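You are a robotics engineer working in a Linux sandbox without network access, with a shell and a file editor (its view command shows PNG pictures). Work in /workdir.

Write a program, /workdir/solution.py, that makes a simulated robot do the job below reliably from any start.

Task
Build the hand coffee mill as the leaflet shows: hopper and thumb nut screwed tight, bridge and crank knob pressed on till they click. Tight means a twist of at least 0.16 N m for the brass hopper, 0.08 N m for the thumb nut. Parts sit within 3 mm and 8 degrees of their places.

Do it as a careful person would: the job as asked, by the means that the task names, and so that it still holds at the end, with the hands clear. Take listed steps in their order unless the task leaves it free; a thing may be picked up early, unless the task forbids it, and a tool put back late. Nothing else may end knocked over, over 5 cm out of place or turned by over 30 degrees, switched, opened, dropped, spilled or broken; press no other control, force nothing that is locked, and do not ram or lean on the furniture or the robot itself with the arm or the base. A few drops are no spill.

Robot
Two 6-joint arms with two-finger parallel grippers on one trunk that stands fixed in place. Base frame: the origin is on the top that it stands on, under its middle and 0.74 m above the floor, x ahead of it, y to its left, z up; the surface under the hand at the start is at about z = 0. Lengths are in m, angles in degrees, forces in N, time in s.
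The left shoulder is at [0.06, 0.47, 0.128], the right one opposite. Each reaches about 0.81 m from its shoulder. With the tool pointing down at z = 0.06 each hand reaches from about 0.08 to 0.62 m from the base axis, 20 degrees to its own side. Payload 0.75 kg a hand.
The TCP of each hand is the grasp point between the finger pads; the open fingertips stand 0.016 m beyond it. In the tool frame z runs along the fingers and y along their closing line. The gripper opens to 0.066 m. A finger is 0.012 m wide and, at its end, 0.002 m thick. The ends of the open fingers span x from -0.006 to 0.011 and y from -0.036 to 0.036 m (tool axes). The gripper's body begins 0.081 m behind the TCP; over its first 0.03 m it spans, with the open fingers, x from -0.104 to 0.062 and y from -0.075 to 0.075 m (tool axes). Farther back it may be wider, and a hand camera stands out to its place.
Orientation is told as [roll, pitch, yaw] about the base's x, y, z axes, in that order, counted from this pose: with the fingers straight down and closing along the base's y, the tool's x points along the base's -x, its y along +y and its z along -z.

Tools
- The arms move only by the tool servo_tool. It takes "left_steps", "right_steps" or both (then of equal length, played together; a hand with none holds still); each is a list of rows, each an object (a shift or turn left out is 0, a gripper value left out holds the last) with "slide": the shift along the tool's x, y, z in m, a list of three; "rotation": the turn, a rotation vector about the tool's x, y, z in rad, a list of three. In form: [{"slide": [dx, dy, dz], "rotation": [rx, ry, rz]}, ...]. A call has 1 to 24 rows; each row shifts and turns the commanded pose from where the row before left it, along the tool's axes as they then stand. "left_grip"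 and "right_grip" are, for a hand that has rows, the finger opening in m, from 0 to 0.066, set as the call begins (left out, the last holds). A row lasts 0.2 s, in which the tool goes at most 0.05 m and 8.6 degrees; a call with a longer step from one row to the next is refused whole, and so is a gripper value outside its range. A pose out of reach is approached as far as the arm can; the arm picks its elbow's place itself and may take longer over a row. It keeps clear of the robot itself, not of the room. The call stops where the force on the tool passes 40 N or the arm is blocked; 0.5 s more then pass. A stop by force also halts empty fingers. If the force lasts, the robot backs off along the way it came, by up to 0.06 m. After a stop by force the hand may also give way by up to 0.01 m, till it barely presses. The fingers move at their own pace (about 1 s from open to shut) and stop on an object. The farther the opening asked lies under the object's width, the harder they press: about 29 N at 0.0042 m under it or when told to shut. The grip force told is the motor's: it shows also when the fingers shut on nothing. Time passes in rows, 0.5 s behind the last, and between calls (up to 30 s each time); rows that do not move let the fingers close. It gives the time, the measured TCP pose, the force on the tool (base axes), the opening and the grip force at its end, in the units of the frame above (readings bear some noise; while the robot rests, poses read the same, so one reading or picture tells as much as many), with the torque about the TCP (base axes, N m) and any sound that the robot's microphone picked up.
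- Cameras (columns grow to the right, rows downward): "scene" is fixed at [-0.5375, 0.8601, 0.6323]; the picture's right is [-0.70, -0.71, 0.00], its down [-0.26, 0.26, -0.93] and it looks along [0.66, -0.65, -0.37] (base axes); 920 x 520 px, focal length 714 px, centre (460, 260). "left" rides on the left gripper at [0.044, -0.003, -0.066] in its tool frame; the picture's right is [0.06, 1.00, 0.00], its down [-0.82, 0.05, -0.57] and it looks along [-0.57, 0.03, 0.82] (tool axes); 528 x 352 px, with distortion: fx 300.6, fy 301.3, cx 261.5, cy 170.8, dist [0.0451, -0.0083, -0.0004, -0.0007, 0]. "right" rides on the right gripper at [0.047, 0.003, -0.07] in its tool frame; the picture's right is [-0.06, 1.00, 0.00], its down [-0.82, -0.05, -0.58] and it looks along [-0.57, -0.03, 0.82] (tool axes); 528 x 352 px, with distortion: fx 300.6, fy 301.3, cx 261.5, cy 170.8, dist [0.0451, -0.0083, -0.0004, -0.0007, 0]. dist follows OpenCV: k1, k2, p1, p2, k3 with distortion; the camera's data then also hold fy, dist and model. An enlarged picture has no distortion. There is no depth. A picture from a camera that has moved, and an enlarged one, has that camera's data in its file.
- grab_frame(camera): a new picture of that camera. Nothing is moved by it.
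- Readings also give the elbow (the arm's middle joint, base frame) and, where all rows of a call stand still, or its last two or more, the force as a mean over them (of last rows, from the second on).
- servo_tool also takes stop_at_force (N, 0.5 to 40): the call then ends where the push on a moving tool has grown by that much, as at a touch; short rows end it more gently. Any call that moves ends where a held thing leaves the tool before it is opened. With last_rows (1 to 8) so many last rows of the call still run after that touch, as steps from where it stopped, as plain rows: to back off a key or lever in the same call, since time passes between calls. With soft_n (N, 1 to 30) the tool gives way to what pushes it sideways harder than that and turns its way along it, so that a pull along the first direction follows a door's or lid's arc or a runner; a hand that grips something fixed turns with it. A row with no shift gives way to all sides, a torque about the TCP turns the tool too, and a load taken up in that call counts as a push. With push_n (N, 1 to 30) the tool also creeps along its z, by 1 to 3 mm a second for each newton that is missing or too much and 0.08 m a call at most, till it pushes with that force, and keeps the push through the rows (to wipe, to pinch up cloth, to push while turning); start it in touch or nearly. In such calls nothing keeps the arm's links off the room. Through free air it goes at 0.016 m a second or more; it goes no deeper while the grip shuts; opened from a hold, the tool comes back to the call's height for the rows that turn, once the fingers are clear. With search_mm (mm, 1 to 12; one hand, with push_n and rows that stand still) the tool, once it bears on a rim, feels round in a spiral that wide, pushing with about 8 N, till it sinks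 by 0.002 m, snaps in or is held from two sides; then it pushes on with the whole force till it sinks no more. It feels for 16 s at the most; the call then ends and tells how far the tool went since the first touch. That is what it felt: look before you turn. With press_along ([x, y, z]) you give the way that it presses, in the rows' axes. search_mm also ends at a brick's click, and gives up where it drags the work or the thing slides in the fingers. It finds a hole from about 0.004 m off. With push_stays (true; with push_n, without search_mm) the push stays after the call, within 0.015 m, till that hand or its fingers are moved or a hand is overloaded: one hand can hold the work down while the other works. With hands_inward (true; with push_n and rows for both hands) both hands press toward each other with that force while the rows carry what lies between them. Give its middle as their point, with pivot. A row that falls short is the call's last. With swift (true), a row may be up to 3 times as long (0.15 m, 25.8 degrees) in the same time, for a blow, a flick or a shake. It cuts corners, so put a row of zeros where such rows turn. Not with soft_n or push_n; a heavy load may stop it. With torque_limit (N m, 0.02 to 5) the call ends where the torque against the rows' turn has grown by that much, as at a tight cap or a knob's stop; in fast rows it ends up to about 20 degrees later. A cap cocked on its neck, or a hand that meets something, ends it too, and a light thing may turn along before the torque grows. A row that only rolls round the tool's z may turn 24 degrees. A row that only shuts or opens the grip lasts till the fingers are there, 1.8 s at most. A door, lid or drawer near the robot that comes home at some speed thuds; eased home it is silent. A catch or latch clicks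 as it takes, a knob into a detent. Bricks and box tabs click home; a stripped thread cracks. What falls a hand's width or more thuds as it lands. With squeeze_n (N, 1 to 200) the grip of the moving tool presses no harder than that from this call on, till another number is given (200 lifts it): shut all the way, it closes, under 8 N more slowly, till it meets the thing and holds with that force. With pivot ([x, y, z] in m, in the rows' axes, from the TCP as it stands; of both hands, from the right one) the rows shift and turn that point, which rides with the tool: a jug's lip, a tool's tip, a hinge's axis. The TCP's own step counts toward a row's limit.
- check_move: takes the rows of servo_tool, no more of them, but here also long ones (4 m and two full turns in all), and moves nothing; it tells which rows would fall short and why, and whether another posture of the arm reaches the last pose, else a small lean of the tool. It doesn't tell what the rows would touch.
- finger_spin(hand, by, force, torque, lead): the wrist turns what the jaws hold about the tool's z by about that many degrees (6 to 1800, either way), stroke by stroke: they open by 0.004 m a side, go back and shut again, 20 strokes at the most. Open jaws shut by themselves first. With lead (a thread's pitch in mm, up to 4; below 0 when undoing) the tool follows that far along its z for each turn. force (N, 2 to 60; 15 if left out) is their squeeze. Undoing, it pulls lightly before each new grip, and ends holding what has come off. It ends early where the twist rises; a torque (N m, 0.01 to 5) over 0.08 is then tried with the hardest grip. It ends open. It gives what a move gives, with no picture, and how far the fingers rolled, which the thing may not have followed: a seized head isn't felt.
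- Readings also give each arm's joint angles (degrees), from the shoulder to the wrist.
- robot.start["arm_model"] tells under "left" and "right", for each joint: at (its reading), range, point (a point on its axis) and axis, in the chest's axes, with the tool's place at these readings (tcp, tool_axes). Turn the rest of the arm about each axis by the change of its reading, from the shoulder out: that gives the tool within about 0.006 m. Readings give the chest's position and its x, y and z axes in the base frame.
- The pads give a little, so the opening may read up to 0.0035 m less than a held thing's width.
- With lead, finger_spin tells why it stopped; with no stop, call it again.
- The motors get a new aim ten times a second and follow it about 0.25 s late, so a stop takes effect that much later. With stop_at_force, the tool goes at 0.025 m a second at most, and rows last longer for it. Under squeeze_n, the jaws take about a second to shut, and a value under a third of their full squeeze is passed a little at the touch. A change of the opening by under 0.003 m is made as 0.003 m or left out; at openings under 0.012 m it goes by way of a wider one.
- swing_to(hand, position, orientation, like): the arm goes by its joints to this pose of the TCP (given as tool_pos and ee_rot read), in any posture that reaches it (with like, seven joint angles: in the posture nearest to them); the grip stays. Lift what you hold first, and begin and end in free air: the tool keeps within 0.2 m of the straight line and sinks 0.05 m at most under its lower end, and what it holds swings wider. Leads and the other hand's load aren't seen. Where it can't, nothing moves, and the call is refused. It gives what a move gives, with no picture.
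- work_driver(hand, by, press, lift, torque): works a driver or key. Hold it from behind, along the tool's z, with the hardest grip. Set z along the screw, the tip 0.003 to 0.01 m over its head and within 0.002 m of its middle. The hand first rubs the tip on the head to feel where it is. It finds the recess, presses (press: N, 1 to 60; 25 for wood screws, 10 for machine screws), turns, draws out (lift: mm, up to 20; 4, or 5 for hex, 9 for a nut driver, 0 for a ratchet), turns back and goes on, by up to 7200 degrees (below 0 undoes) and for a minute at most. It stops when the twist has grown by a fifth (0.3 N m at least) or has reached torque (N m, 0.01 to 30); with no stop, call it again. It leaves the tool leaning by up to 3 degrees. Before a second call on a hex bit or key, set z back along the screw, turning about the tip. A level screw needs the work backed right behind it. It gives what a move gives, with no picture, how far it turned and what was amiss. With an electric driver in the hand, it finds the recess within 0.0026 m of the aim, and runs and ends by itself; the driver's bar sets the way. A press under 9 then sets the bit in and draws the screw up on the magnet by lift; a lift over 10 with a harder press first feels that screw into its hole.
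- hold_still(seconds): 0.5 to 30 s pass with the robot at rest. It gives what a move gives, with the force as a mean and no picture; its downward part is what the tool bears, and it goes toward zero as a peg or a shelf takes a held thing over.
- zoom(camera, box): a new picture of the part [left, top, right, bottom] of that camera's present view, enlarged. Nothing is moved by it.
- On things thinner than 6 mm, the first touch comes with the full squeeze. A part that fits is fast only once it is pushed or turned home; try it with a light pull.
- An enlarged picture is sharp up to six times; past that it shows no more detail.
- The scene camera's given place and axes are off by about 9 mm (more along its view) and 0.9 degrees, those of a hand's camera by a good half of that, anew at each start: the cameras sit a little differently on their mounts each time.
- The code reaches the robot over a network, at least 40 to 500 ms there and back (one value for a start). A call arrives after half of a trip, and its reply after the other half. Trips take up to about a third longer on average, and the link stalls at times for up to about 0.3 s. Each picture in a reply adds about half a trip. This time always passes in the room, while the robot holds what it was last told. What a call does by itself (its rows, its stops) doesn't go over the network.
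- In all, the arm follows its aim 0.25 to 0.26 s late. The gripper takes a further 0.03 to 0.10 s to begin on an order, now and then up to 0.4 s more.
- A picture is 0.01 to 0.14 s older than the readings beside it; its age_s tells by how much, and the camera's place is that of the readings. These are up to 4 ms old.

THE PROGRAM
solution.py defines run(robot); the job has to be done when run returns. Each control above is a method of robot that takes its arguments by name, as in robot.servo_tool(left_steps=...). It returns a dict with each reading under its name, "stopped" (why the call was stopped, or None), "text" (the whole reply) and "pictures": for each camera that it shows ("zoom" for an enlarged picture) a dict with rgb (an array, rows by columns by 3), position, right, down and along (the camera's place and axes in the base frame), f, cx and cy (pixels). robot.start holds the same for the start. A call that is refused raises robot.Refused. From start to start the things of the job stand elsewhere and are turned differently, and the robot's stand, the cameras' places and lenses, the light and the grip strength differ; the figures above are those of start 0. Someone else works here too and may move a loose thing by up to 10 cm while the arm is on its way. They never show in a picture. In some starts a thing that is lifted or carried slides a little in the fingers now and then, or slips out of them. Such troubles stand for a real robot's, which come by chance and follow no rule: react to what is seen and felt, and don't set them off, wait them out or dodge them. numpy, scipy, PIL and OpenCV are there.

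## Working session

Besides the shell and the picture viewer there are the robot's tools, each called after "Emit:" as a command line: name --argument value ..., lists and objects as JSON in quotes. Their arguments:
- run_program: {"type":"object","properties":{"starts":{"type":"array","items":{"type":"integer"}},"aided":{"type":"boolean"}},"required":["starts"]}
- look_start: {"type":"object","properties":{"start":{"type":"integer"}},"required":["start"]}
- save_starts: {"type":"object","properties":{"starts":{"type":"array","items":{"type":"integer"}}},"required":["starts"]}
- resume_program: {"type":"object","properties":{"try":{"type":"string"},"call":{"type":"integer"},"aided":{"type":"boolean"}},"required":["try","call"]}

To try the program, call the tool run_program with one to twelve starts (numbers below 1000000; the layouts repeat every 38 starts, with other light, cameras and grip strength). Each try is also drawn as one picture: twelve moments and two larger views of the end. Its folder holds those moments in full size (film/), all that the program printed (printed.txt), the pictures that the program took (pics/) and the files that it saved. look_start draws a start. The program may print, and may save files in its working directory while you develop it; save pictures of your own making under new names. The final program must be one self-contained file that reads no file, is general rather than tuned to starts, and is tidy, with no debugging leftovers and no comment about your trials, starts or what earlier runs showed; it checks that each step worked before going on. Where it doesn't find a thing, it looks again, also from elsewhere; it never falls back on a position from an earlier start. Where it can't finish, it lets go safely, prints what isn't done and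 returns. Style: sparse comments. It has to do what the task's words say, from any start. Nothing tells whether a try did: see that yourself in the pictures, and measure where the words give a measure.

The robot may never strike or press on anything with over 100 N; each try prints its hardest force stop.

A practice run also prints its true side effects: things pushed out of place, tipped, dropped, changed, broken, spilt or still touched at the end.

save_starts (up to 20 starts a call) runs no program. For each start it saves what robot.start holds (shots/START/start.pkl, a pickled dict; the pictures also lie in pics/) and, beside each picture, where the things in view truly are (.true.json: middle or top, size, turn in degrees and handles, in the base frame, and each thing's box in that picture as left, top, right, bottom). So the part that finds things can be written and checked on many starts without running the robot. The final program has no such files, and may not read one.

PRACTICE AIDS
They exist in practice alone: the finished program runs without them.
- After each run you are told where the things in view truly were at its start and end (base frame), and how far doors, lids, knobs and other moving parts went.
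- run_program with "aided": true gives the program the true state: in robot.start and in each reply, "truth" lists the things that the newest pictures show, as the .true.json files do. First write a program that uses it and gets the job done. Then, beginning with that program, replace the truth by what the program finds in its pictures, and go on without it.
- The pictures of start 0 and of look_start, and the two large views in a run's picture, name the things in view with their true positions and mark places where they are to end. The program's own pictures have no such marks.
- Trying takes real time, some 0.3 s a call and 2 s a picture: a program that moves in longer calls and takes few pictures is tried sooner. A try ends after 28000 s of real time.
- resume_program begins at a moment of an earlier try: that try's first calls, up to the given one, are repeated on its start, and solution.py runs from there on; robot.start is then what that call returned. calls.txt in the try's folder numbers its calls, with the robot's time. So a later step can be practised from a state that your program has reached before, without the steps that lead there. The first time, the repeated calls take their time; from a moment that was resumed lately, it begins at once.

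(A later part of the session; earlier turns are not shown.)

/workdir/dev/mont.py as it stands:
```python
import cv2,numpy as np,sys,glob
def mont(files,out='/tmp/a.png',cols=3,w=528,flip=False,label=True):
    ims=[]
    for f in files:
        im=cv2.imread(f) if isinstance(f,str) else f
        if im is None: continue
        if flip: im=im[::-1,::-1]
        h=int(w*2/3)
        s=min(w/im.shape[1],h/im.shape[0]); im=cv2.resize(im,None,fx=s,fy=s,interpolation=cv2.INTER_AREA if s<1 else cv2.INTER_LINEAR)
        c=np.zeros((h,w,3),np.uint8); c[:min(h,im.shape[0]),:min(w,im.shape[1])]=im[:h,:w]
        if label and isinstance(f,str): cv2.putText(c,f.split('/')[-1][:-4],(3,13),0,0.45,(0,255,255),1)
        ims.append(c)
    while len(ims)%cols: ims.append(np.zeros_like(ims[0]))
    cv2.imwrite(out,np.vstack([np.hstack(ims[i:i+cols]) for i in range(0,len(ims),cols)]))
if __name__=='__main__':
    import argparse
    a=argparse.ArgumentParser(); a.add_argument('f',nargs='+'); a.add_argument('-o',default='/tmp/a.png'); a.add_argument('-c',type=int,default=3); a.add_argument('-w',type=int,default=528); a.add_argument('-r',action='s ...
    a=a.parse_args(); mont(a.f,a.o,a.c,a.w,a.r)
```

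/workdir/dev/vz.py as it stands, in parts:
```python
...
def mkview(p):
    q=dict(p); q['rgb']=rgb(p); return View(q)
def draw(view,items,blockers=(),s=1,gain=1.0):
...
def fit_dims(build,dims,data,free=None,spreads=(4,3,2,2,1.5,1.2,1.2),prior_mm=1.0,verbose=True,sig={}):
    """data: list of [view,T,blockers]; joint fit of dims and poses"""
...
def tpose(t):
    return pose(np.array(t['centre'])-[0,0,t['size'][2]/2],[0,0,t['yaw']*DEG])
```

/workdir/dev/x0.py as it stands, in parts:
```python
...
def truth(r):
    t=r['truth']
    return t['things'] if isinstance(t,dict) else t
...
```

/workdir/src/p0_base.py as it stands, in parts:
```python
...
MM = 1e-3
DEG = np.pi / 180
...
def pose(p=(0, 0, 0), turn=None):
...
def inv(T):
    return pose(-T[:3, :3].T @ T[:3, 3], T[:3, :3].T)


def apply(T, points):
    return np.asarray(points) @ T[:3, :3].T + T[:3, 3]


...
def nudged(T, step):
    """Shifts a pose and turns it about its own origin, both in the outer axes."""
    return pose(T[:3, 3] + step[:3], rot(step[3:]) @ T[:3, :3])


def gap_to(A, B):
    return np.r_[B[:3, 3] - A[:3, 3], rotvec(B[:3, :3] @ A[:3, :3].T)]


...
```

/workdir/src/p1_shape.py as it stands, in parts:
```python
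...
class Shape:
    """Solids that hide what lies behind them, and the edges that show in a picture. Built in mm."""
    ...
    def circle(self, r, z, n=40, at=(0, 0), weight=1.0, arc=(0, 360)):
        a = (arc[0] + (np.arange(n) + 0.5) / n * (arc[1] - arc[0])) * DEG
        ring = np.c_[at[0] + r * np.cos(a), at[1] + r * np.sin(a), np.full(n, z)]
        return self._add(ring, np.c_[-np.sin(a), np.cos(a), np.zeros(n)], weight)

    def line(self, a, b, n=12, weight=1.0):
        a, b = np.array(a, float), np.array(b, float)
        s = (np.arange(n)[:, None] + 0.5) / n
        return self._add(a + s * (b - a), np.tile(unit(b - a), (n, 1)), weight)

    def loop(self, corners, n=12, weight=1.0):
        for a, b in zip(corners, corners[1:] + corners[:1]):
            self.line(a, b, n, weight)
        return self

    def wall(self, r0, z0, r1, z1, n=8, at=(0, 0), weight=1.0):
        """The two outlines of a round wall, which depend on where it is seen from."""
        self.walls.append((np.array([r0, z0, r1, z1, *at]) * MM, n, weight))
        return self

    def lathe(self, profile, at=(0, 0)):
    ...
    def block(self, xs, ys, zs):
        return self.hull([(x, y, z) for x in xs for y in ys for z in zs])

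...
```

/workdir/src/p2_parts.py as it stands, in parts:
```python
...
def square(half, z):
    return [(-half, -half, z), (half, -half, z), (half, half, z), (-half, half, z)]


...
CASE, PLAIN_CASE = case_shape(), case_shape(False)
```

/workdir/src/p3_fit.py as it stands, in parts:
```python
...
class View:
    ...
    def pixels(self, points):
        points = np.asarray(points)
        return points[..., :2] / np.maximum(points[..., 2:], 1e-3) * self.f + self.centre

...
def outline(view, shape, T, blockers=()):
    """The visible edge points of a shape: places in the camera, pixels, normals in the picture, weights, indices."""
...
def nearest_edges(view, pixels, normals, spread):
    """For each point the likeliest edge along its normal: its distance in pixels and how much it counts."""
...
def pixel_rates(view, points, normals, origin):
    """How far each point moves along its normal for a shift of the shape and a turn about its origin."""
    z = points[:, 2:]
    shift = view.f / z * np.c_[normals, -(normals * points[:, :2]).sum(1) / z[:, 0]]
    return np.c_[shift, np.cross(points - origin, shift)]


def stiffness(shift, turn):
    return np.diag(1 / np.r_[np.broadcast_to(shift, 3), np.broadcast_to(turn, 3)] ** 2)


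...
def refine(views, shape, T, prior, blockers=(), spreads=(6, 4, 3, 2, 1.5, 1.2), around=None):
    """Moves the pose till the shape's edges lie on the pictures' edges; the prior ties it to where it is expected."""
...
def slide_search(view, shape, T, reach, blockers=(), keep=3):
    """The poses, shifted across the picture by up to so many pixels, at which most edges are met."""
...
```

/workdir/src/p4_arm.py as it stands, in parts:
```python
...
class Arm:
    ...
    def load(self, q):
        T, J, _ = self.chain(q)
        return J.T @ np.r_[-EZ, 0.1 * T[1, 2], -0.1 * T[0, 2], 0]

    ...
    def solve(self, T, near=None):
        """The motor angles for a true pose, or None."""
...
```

View /tmp/a.png

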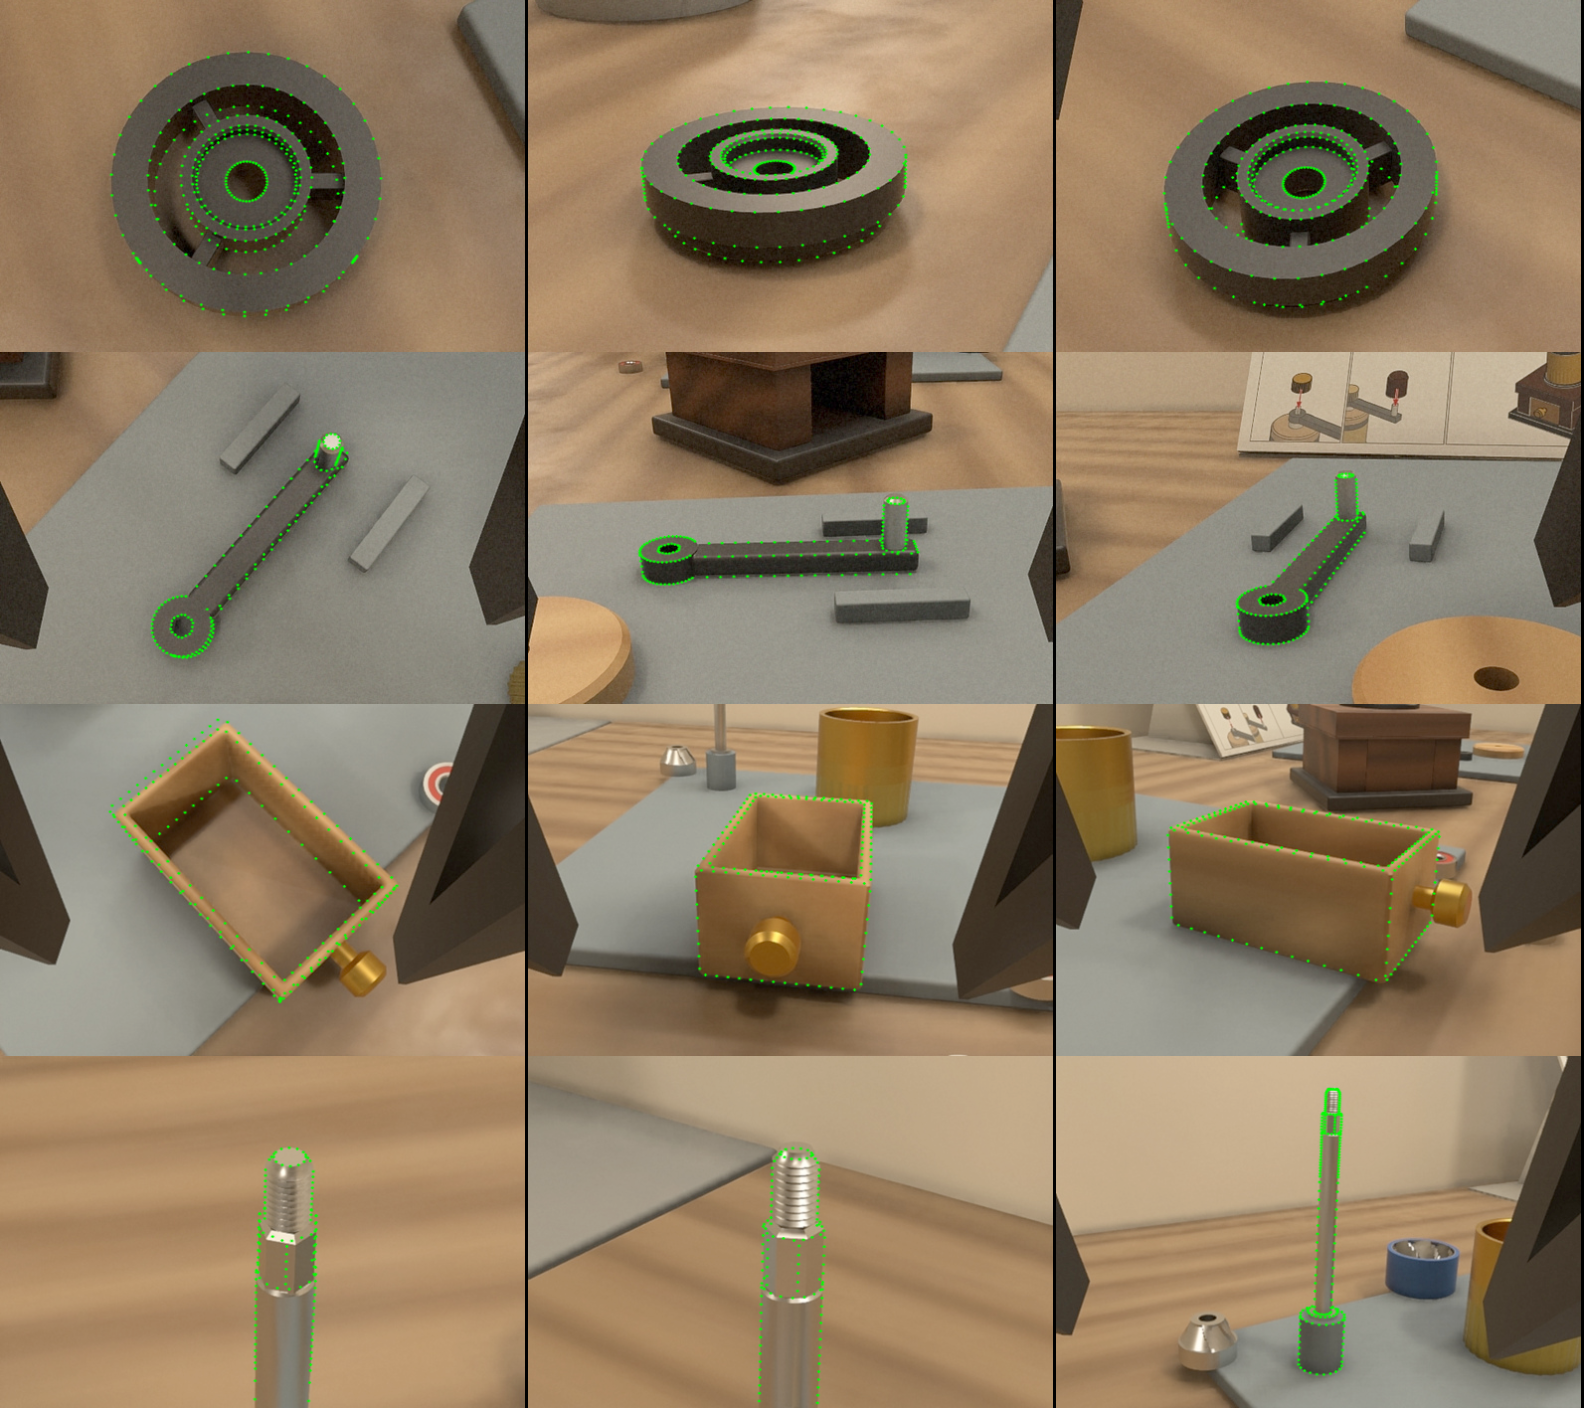

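```bash
cd /workdir/dev; cat > a15.py <<'EOF'
from shapes0 import *
LL=load(9); t=[t for t in truth(LL[0][3]) if t['name']=='mill case'][0]; W=tpose(t)
Z=[e for e in LL if e[1]=='zoom']; Z=Z[:6]+[e for e in Z if 216<e[0]<240][:6]
ims=[]
for e in Z:
    v=mkview(e[3]['pictures']['zoom']); E=inv(v.told)@W
    fs=[refine([v],CASE,T1,stiffness(0.02,0.1),spreads=(12,10,8,6,5,4,3,2,1.5,1.2)) for sc,T1 in slide_search(v,CASE,E,70)]
    f=max(fs,key=lambda f:f.score); ims.append(draw(v,[(CASE,f.T)],gain=1.8,s=2))
mont([ims[i] for i in(3,9,1,11)],'/tmp/a.png',2,1000,True)
EOF
python3 a15.py
```

```text
(no output)
```

View /tmp/a.png

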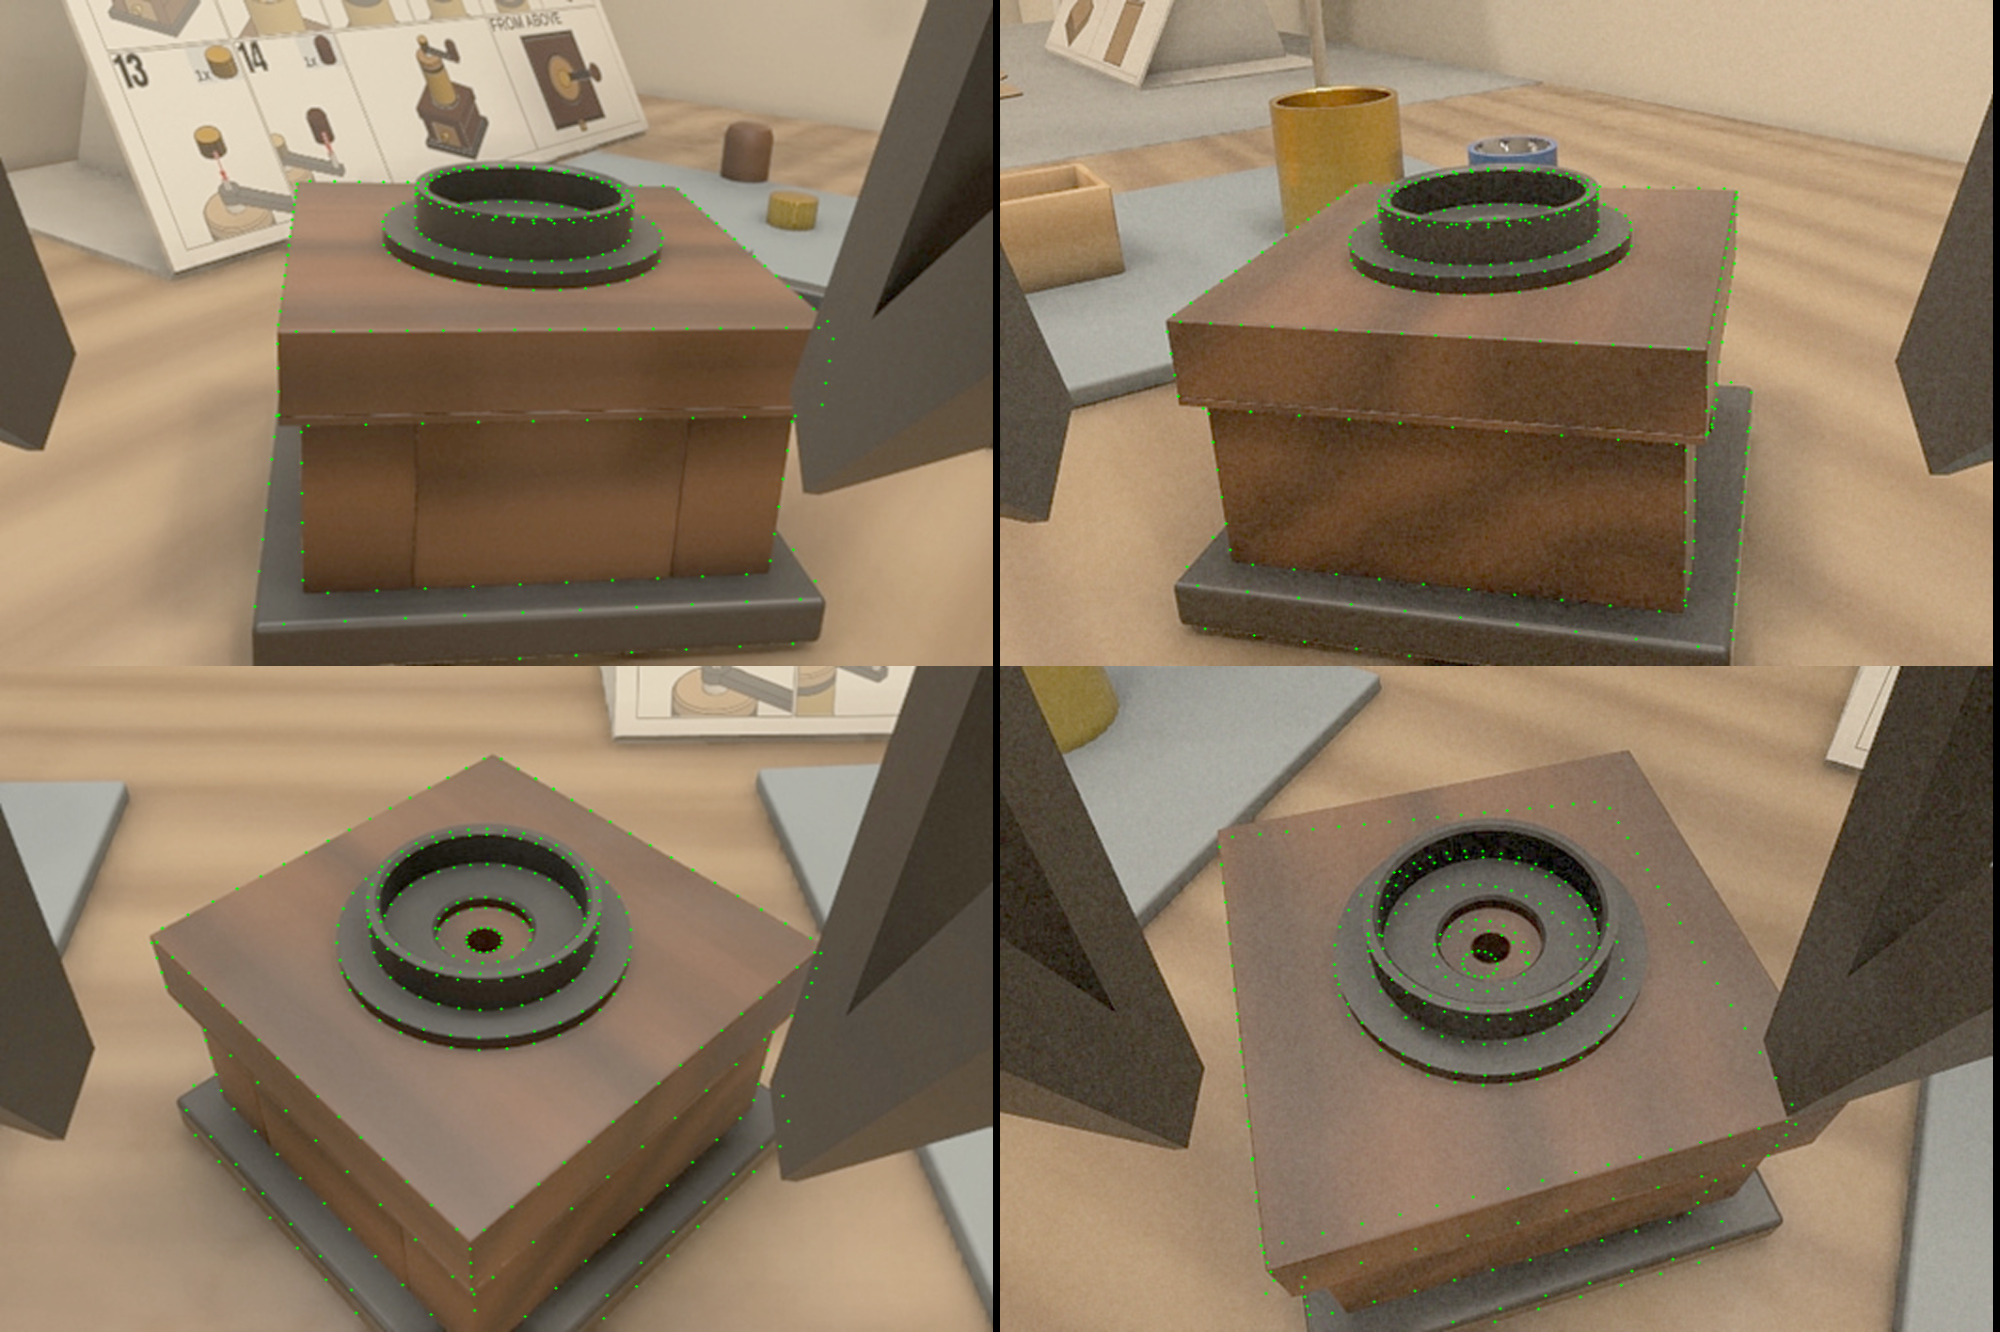

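```bash
cd /workdir/dev; cat > a16.py <<'EOF'
from shapes0 import *
def case(d):
    s=Shape(); P=d['P']; B=d['B']; S=d['S']; z0,z1,z2,z3=d['z0'],d['z1'],d['z2'],76
    s.block((-P,P),(-P,P),(z0,z1)).loop(square(P,z1+.1),10).loop(square(P,z0),10,0.6)
    s.block((-S,S),(-S,S),(z2,z3)).loop(square(S,z3),16).loop(square(S,z2),10,0.6)
    for x,y,_ in square(1,0): s.line((S*x,S*y,z2),(S*x,S*y,z3),4).line((B*x,B*y,z1),(B*x,B*y,z2),6)
    s.loop(square(B,z1+.1),10).block((-B,B),(-B,B),(z1,z2))
    rim=[(d['rf'],z3),(d['rf'],d['zf']),(d['ro'],d['zf']),(d['ro'],d['zt']),(d['ri'],d['zt']),(d['rj'],d['zt']-1),(d['rj'],d['zg']),(d['rs']+.6,d['zg']),(d['rs'],d['zg']-.6),(d['rs'],z3+.05)]
    s.lathe(rim).circle(d['rh'],z3+.05,16).wall(d['ro'],d['zf'],d['ro'],d['zt'],3)
    for k,(r,z) in enumerate(rim):
        if k not in(5,): s.circle(r,z+.05,48 if r>20 else 30)
    return s
LL=load(9); t=[t for t in truth(LL[0][3]) if t['name']=='mill case'][0]; W=tpose(t)
Z=[e for e in LL if e[1]=='zoom']; Z=Z[:6]+[e for e in Z if 216<e[0]<240][:6]
data=[]
for e in Z:
    v=mkview(e[3]['pictures']['zoom']); E=inv(v.told)@W
    fs=[refine([v],CASE,T1,stiffness(0.02,0.1),spreads=(12,10,8,6,5,4,3,2,1.5,1.2)) for k in(0.93,1,1.07) for sc,T1 in slide_search(v,CASE,pose(E[:3,3]*k,E[:3,:3]),70)]
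    f=max(fs,key=lambda f:f.score); print(f.score); data.append([v,f.T@pose((0,0,-0.002)),[]])
d=dict(P=61.7,B=52,S=56,z0=2.3,z1=14,z2=56,rf=34,zf=80,ro=26.2,zt=90,ri=24,rj=23.4,zg=80,rs=11.3,rh=4.3)
d=fit_dims(case,d,data,spreads=(3,2,2,1.5,1.2,1.2,1.2),sig={'S':0.01})
ims=[draw(v,[(case(d),T)],gain=2.2,s=4) for v,T,_ in data]
def crop(i):
    v,T,_=data[i]; c=(v.pixels(apply(T,(0,0,0.082)))*4).astype(int); return ims[i][max(c[1]-280,0):c[1]+280,max(c[0]-420,0):c[0]+420]
mont([crop(i) for i in(3,4,5,10)],'/tmp/a.png',2,840,True)
EOF
python3 a16.py
```

```text
0.7856807689320168
0.7782604845329223
0.787858401629662
0.7333813839799223
0.7753587745547754
0.7740727934773813
0.8129563829614727
0.8176535749467083
0.8102974630471388
0.7479102902665666
0.7733062647057751
0.7977963274232919
P=61.46(0.06) B=51.96(0.04) S=56.00(0.01) z0=2.07(0.25) z1=14.31(0.10) z2=56.10(0.12) rf=34.06(0.02) zf=80.03(0.04) ro=26.46(0.02) zt=90.02(0.04) ri=24.36(0.03) rj=23.56(0.05) zg=79.98(0.05) rs=11.32(0.03) rh=4.25(0.04)
```

View /tmp/a.png

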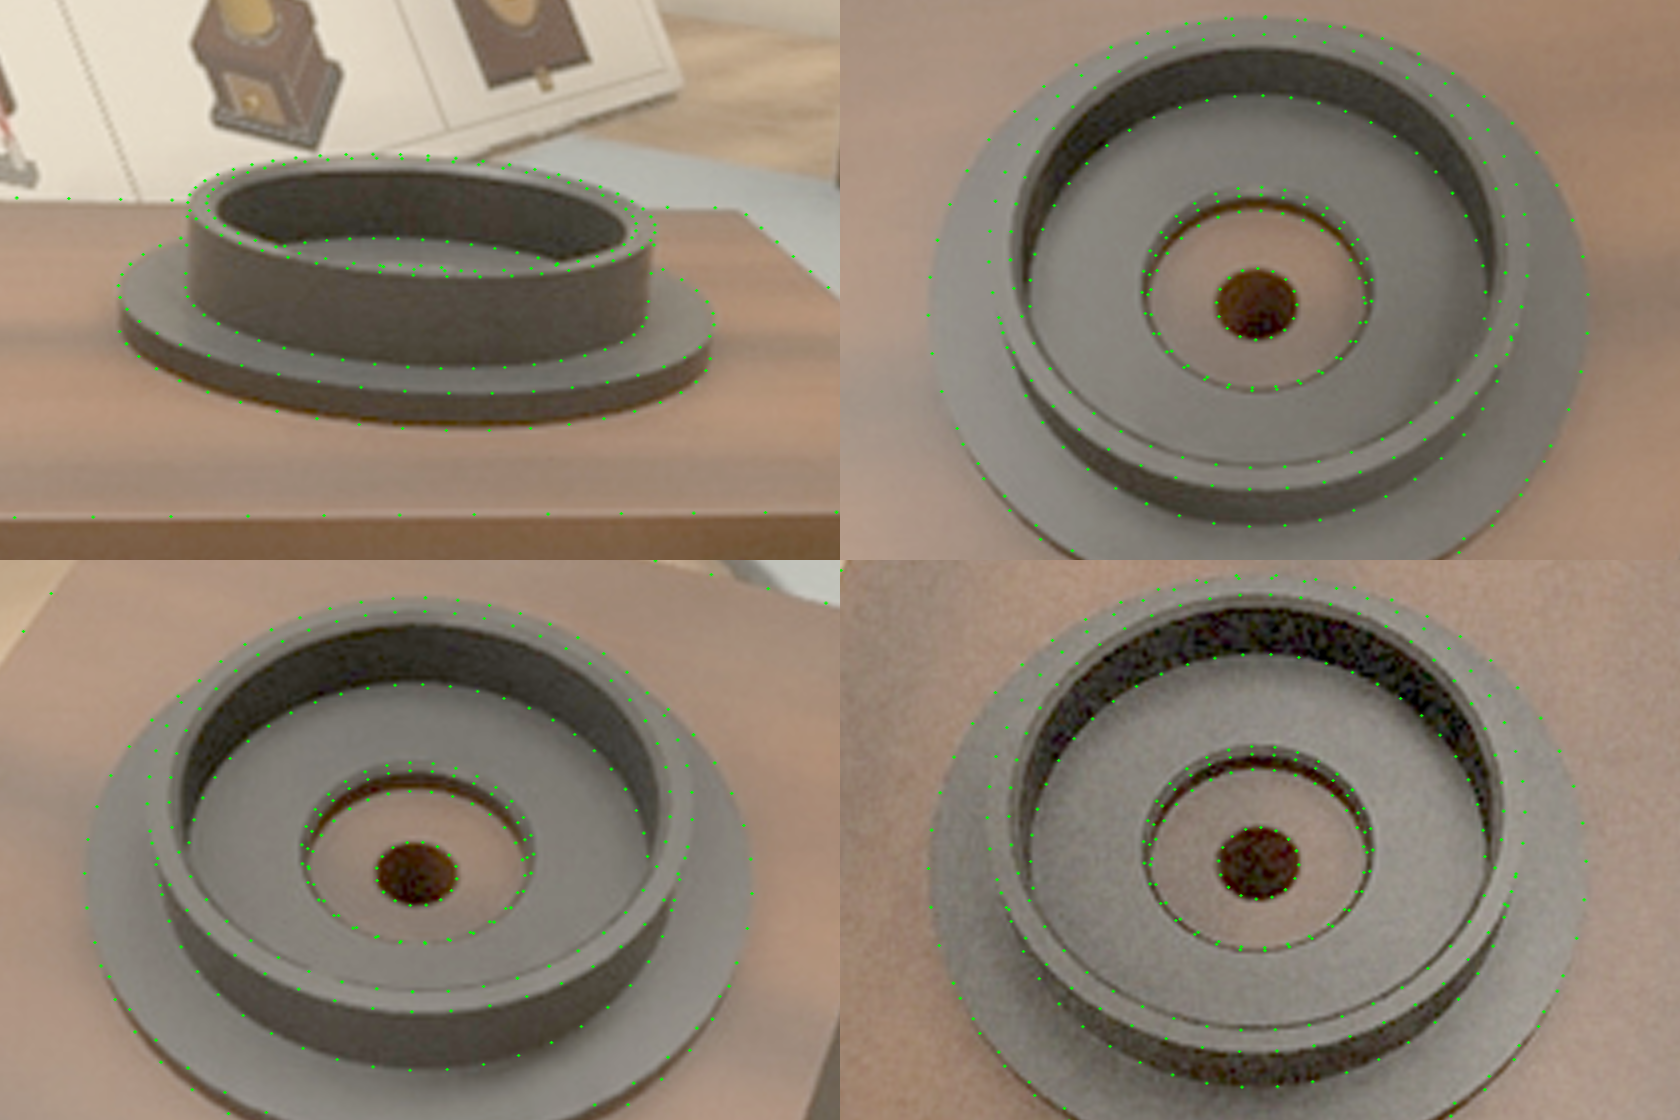

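```bash
cd /workdir/dev
cat > a17.py <<'EOF'
from vz import *
import pickle
L={e[0]:e for e in load(9)}
K=[k for k in pickle.load(open('/workdir/runs/009_start14/keep.pkl','rb')) if k[0]=='fingers']
ims=[]
for k in [K[i] for i in(0,2,3,5,7,8)]:
    v=mkview(L[k[2]][3]['pictures']['zoom']); im=draw(v,[],gain=2.0,s=2); print(k[1],k[3],k[4][:3,3]/MM,v.f,v.centre)
    C=inv(k[4])
    for sg in(-1,1):
        for x in(-6,0,6):
            for z in(0,16):
                p=v.pixels(apply(C,np.array([x*MM,sg*k[3]/2,z*MM])))*2+0.5; cv2.circle(im,tuple(p.round().astype(int)),3,(0,255,0) if z else (0,0,255),-1)
    ims.append(im)
mont(ims,'/tmp/a.png',2,960,True)
EOF
python3 a17.py
```

```text
left 0.0659 [ 47.44  -8.83 -70.01] 521.6 [258.9 258.7]
left 0.035 [ 47.44  -8.83 -70.01] 521.6 [258.9 258.7]
left 0.02 [ 47.44  -8.83 -70.01] 521.6 [258.9 258.7]
right 0.0659 [ 42.15   1.72 -59.49] 521.6 [258.9 258.7]
right 0.035 [ 42.15   1.72 -59.49] 521.6 [258.9 258.7]
right 0.02 [ 42.15   1.72 -59.49] 521.6 [258.9 258.7]
```

View /tmp/a.png

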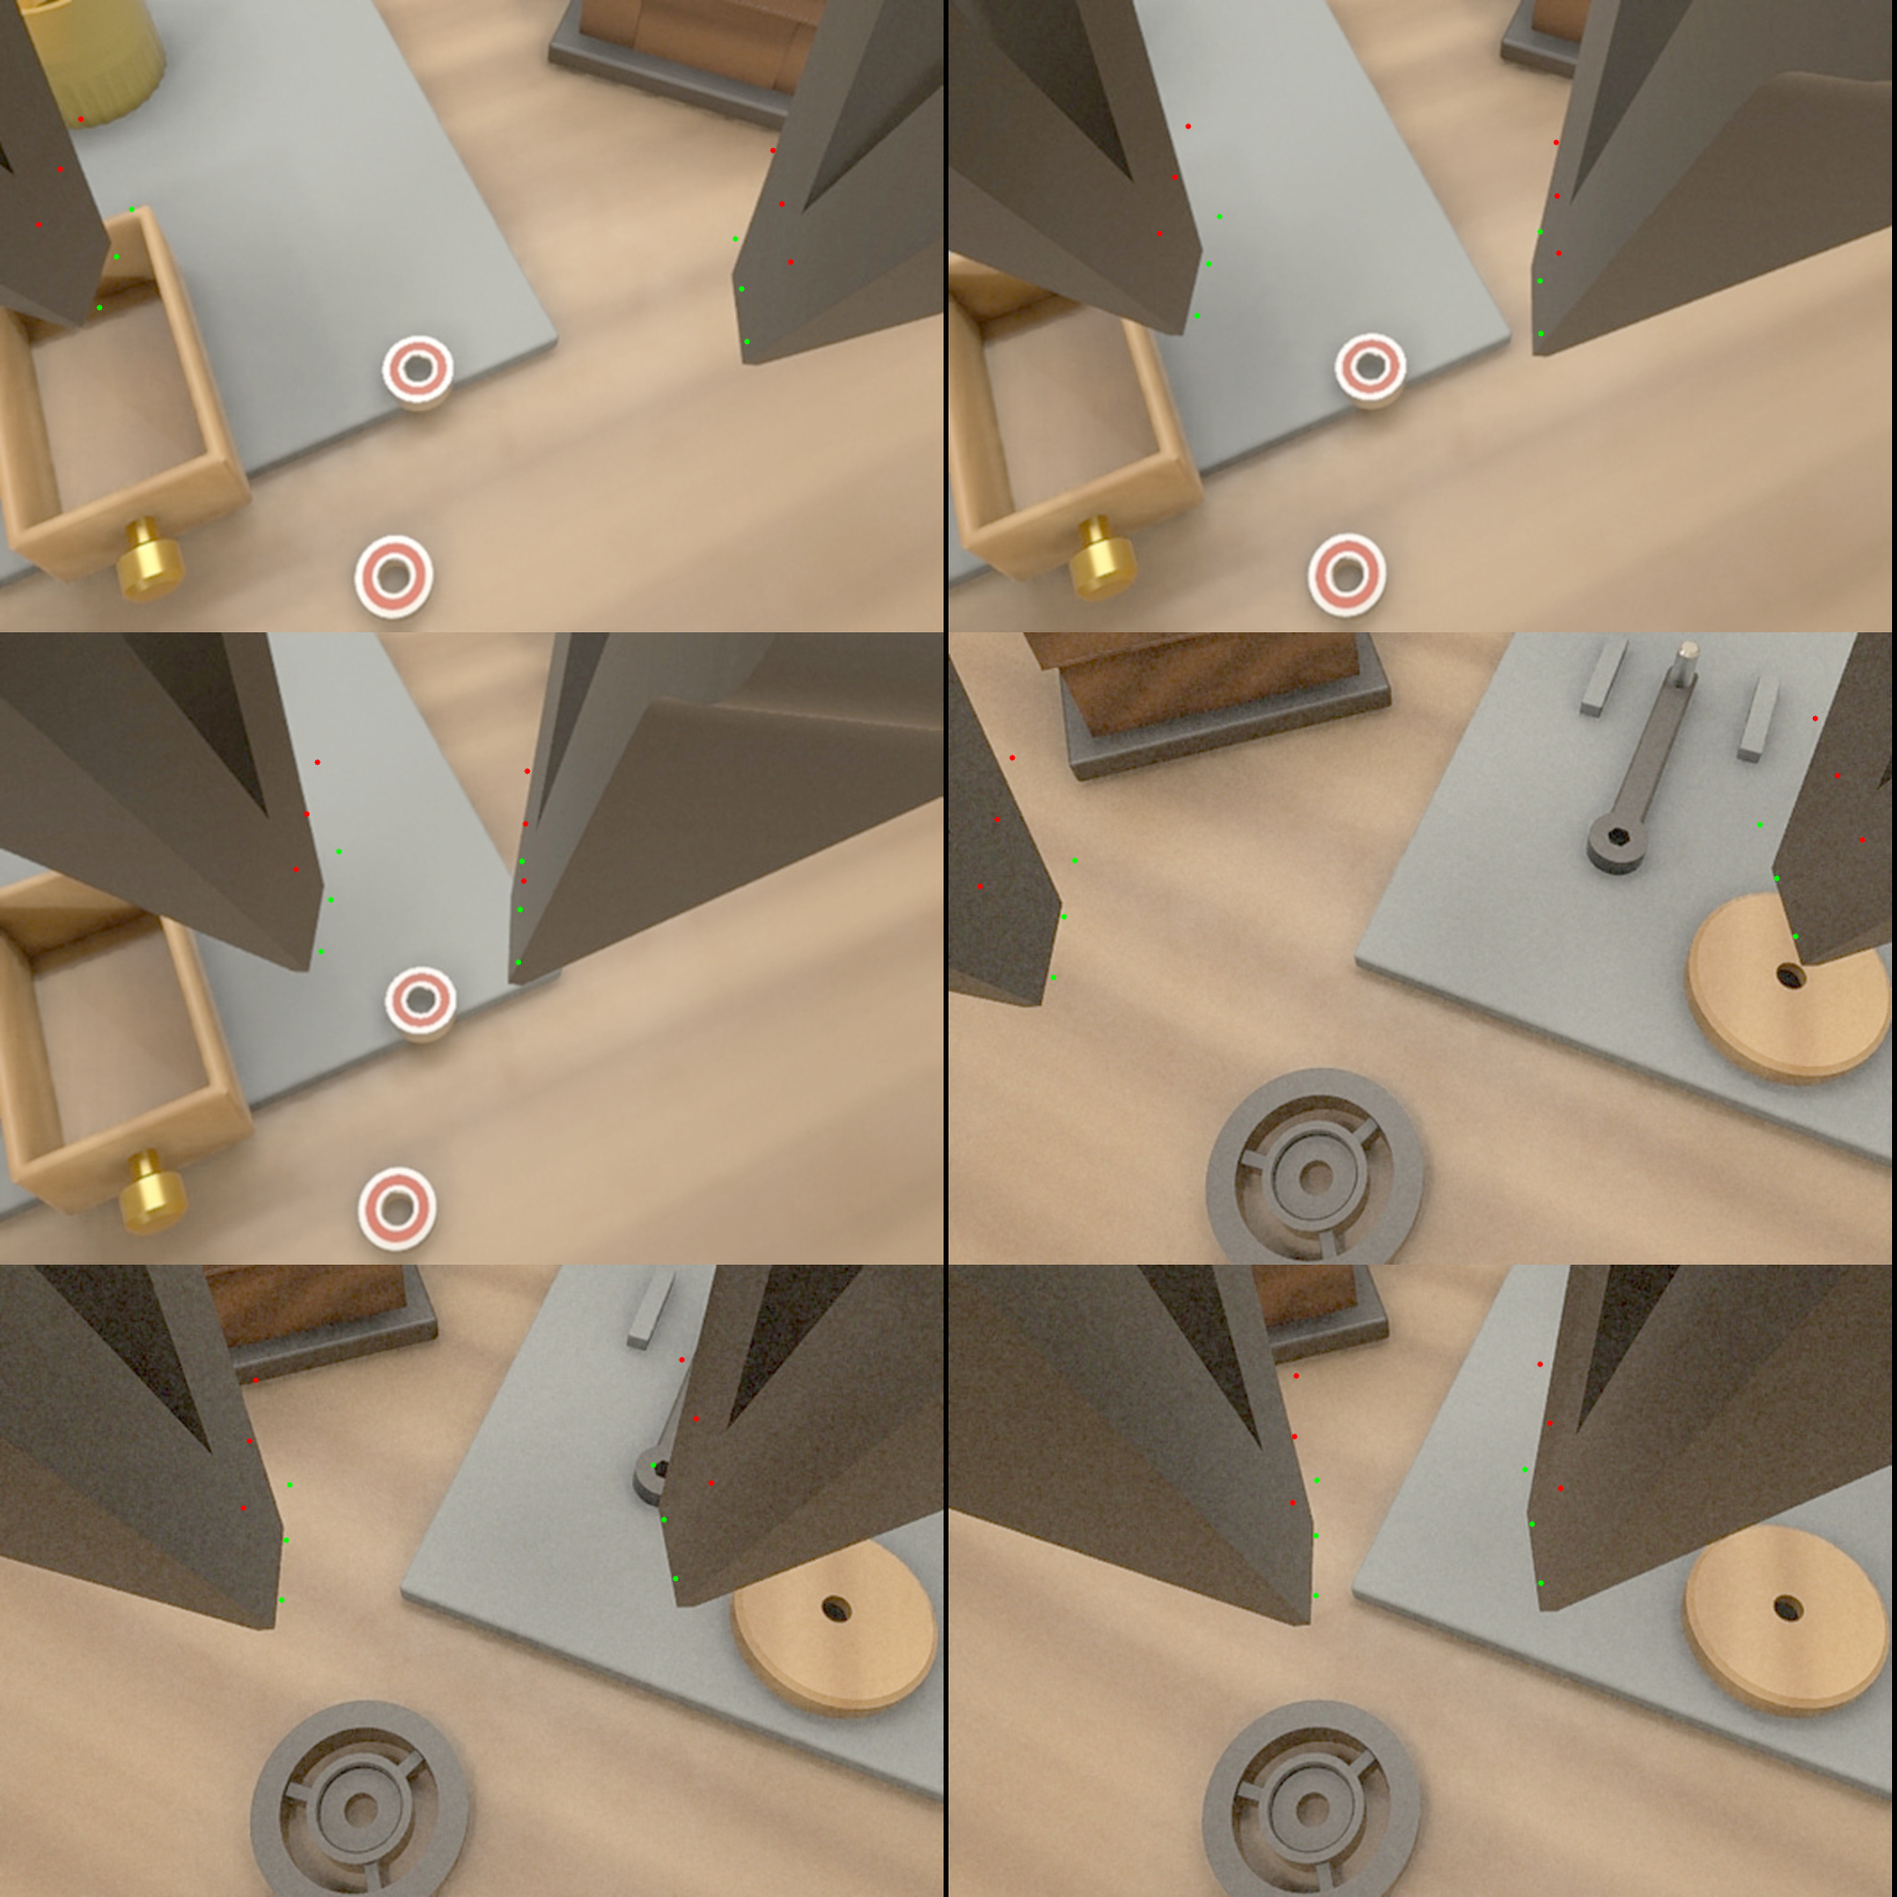

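```bash
cd /workdir/dev; cat > a18.py <<'EOF'
from vz import *
import pickle
L={e[0]:e for e in load(9)}
K=[k for k in pickle.load(open('/workdir/runs/009_start14/keep.pkl','rb')) if k[0]=='fingers']
def fing(d,gap):
    s=Shape()
    for sg in(-1,1):
        P=lambda x,y,z:(x,sg*(gap/MM/2+y),z)
        A=P(d['xa'],d['ya'],d['za']);B=P(d['xb'],d['yb'],d['zb']);B2=P(d['xb'],d['yb2'],d['zb']);C=P(d['xc'],d['yc'],-10);D=P(d['xd'],d['yd'],-10)
        s.line(A,C,16).line(A,B,10).line(B,B2,1).line(B2,D,16)
    return s
d=dict(xa=-0.5,ya=0.2,za=17.5,xb=8.4,yb=0.2,zb=18,yb2=1.8,xc=-8.2,yc=2.2,xd=14.5,yd=11.5); d0=dict(d); free=list(d); nd=len(free)
V=[(mkview(L[k[2]][3]['pictures']['zoom']),k[3],int(k[1]=='right')) for k in K]
T0=[inv(K[0][4]),inv(K[5][4])]; T=list(T0)
for sp in (12,10,8,6,5,4,3,2,1.5,1.2,1,1):
    n=nd+12; H=np.zeros((n,n)); g=np.zeros(n); res=[]
    for i,k in enumerate(free): H[i,i]+=1/4; g[i]+=(d0[k]-d[k])/4
    for h in(0,1):
        o=nd+6*h; P=stiffness(0.8*MM,0.3*DEG); H[o:o+6,o:o+6]+=P; g[o:o+6]+=P@gap_to(T[h],T0[h])
    for v,gap,h in V:
        sh=fing(d,gap); pts,px,nn,w,idx=outline(v,sh,T[h]); miss,cl=nearest_edges(v,px,nn,sp)
        J=np.zeros((len(pts),n)); J[:,nd+6*h:nd+6*h+6]=pixel_rates(v,pts,nn,T[h][:3,3])
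        J[:,:nd]=np.array([((v.pixels(apply(T[h],fing({**d,k:d[k]+.01},gap).points[idx]))-px)*nn).sum(1)/0.01 for k in free]).T
        w=w*cl/(1+(miss/(0.7*sp))**2)**2/(0.3*sp)**2; H+=(J.T*w)@J; g+=J.T@(w*miss); res.append(np.median(abs(miss)))
    st=np.linalg.solve(H,g)
    for k,x in zip(free,st): d[k]+=x
    for h in(0,1): T[h]=nudged(T[h],st[nd+6*h:nd+6*h+6])
print({k:round(x,2) for k,x in d.items()},np.array(res))
for h in(0,1): g=gap_to(inv(T0[h]),inv(T[h])); print(g[:3]/MM,g[3:]/DEG)
mont([draw(v,[(fing(d,gap),T[h])],gain=2) for v,gap,h in V[:3]+V[6:9]],'/tmp/a.png',3,528,True)
EOF
python3 a18.py
```

```text
{'xa': np.float64(-0.94), 'ya': np.float64(-0.15), 'za': np.float64(15.65), 'xb': np.float64(8.92), 'yb': np.float64(-0.03), 'zb': np.float64(15.9), 'yb2': np.float64(1.55), 'xc': np.float64(-10.24), 'yc': np.float64(2.46), 'xd': np.float64(13.9), 'yd': np.float64(13.57)} [0.16 0.06 0.09 0.13 0.24 0.12 0.15 0.15 0.14 0.12]
[ 0.44 -1.52  0.3 ] [-0.3  -0.06 -0.19]
[-0.02 -0.26  0.14] [ 0.17  0.05 -0.21]
```

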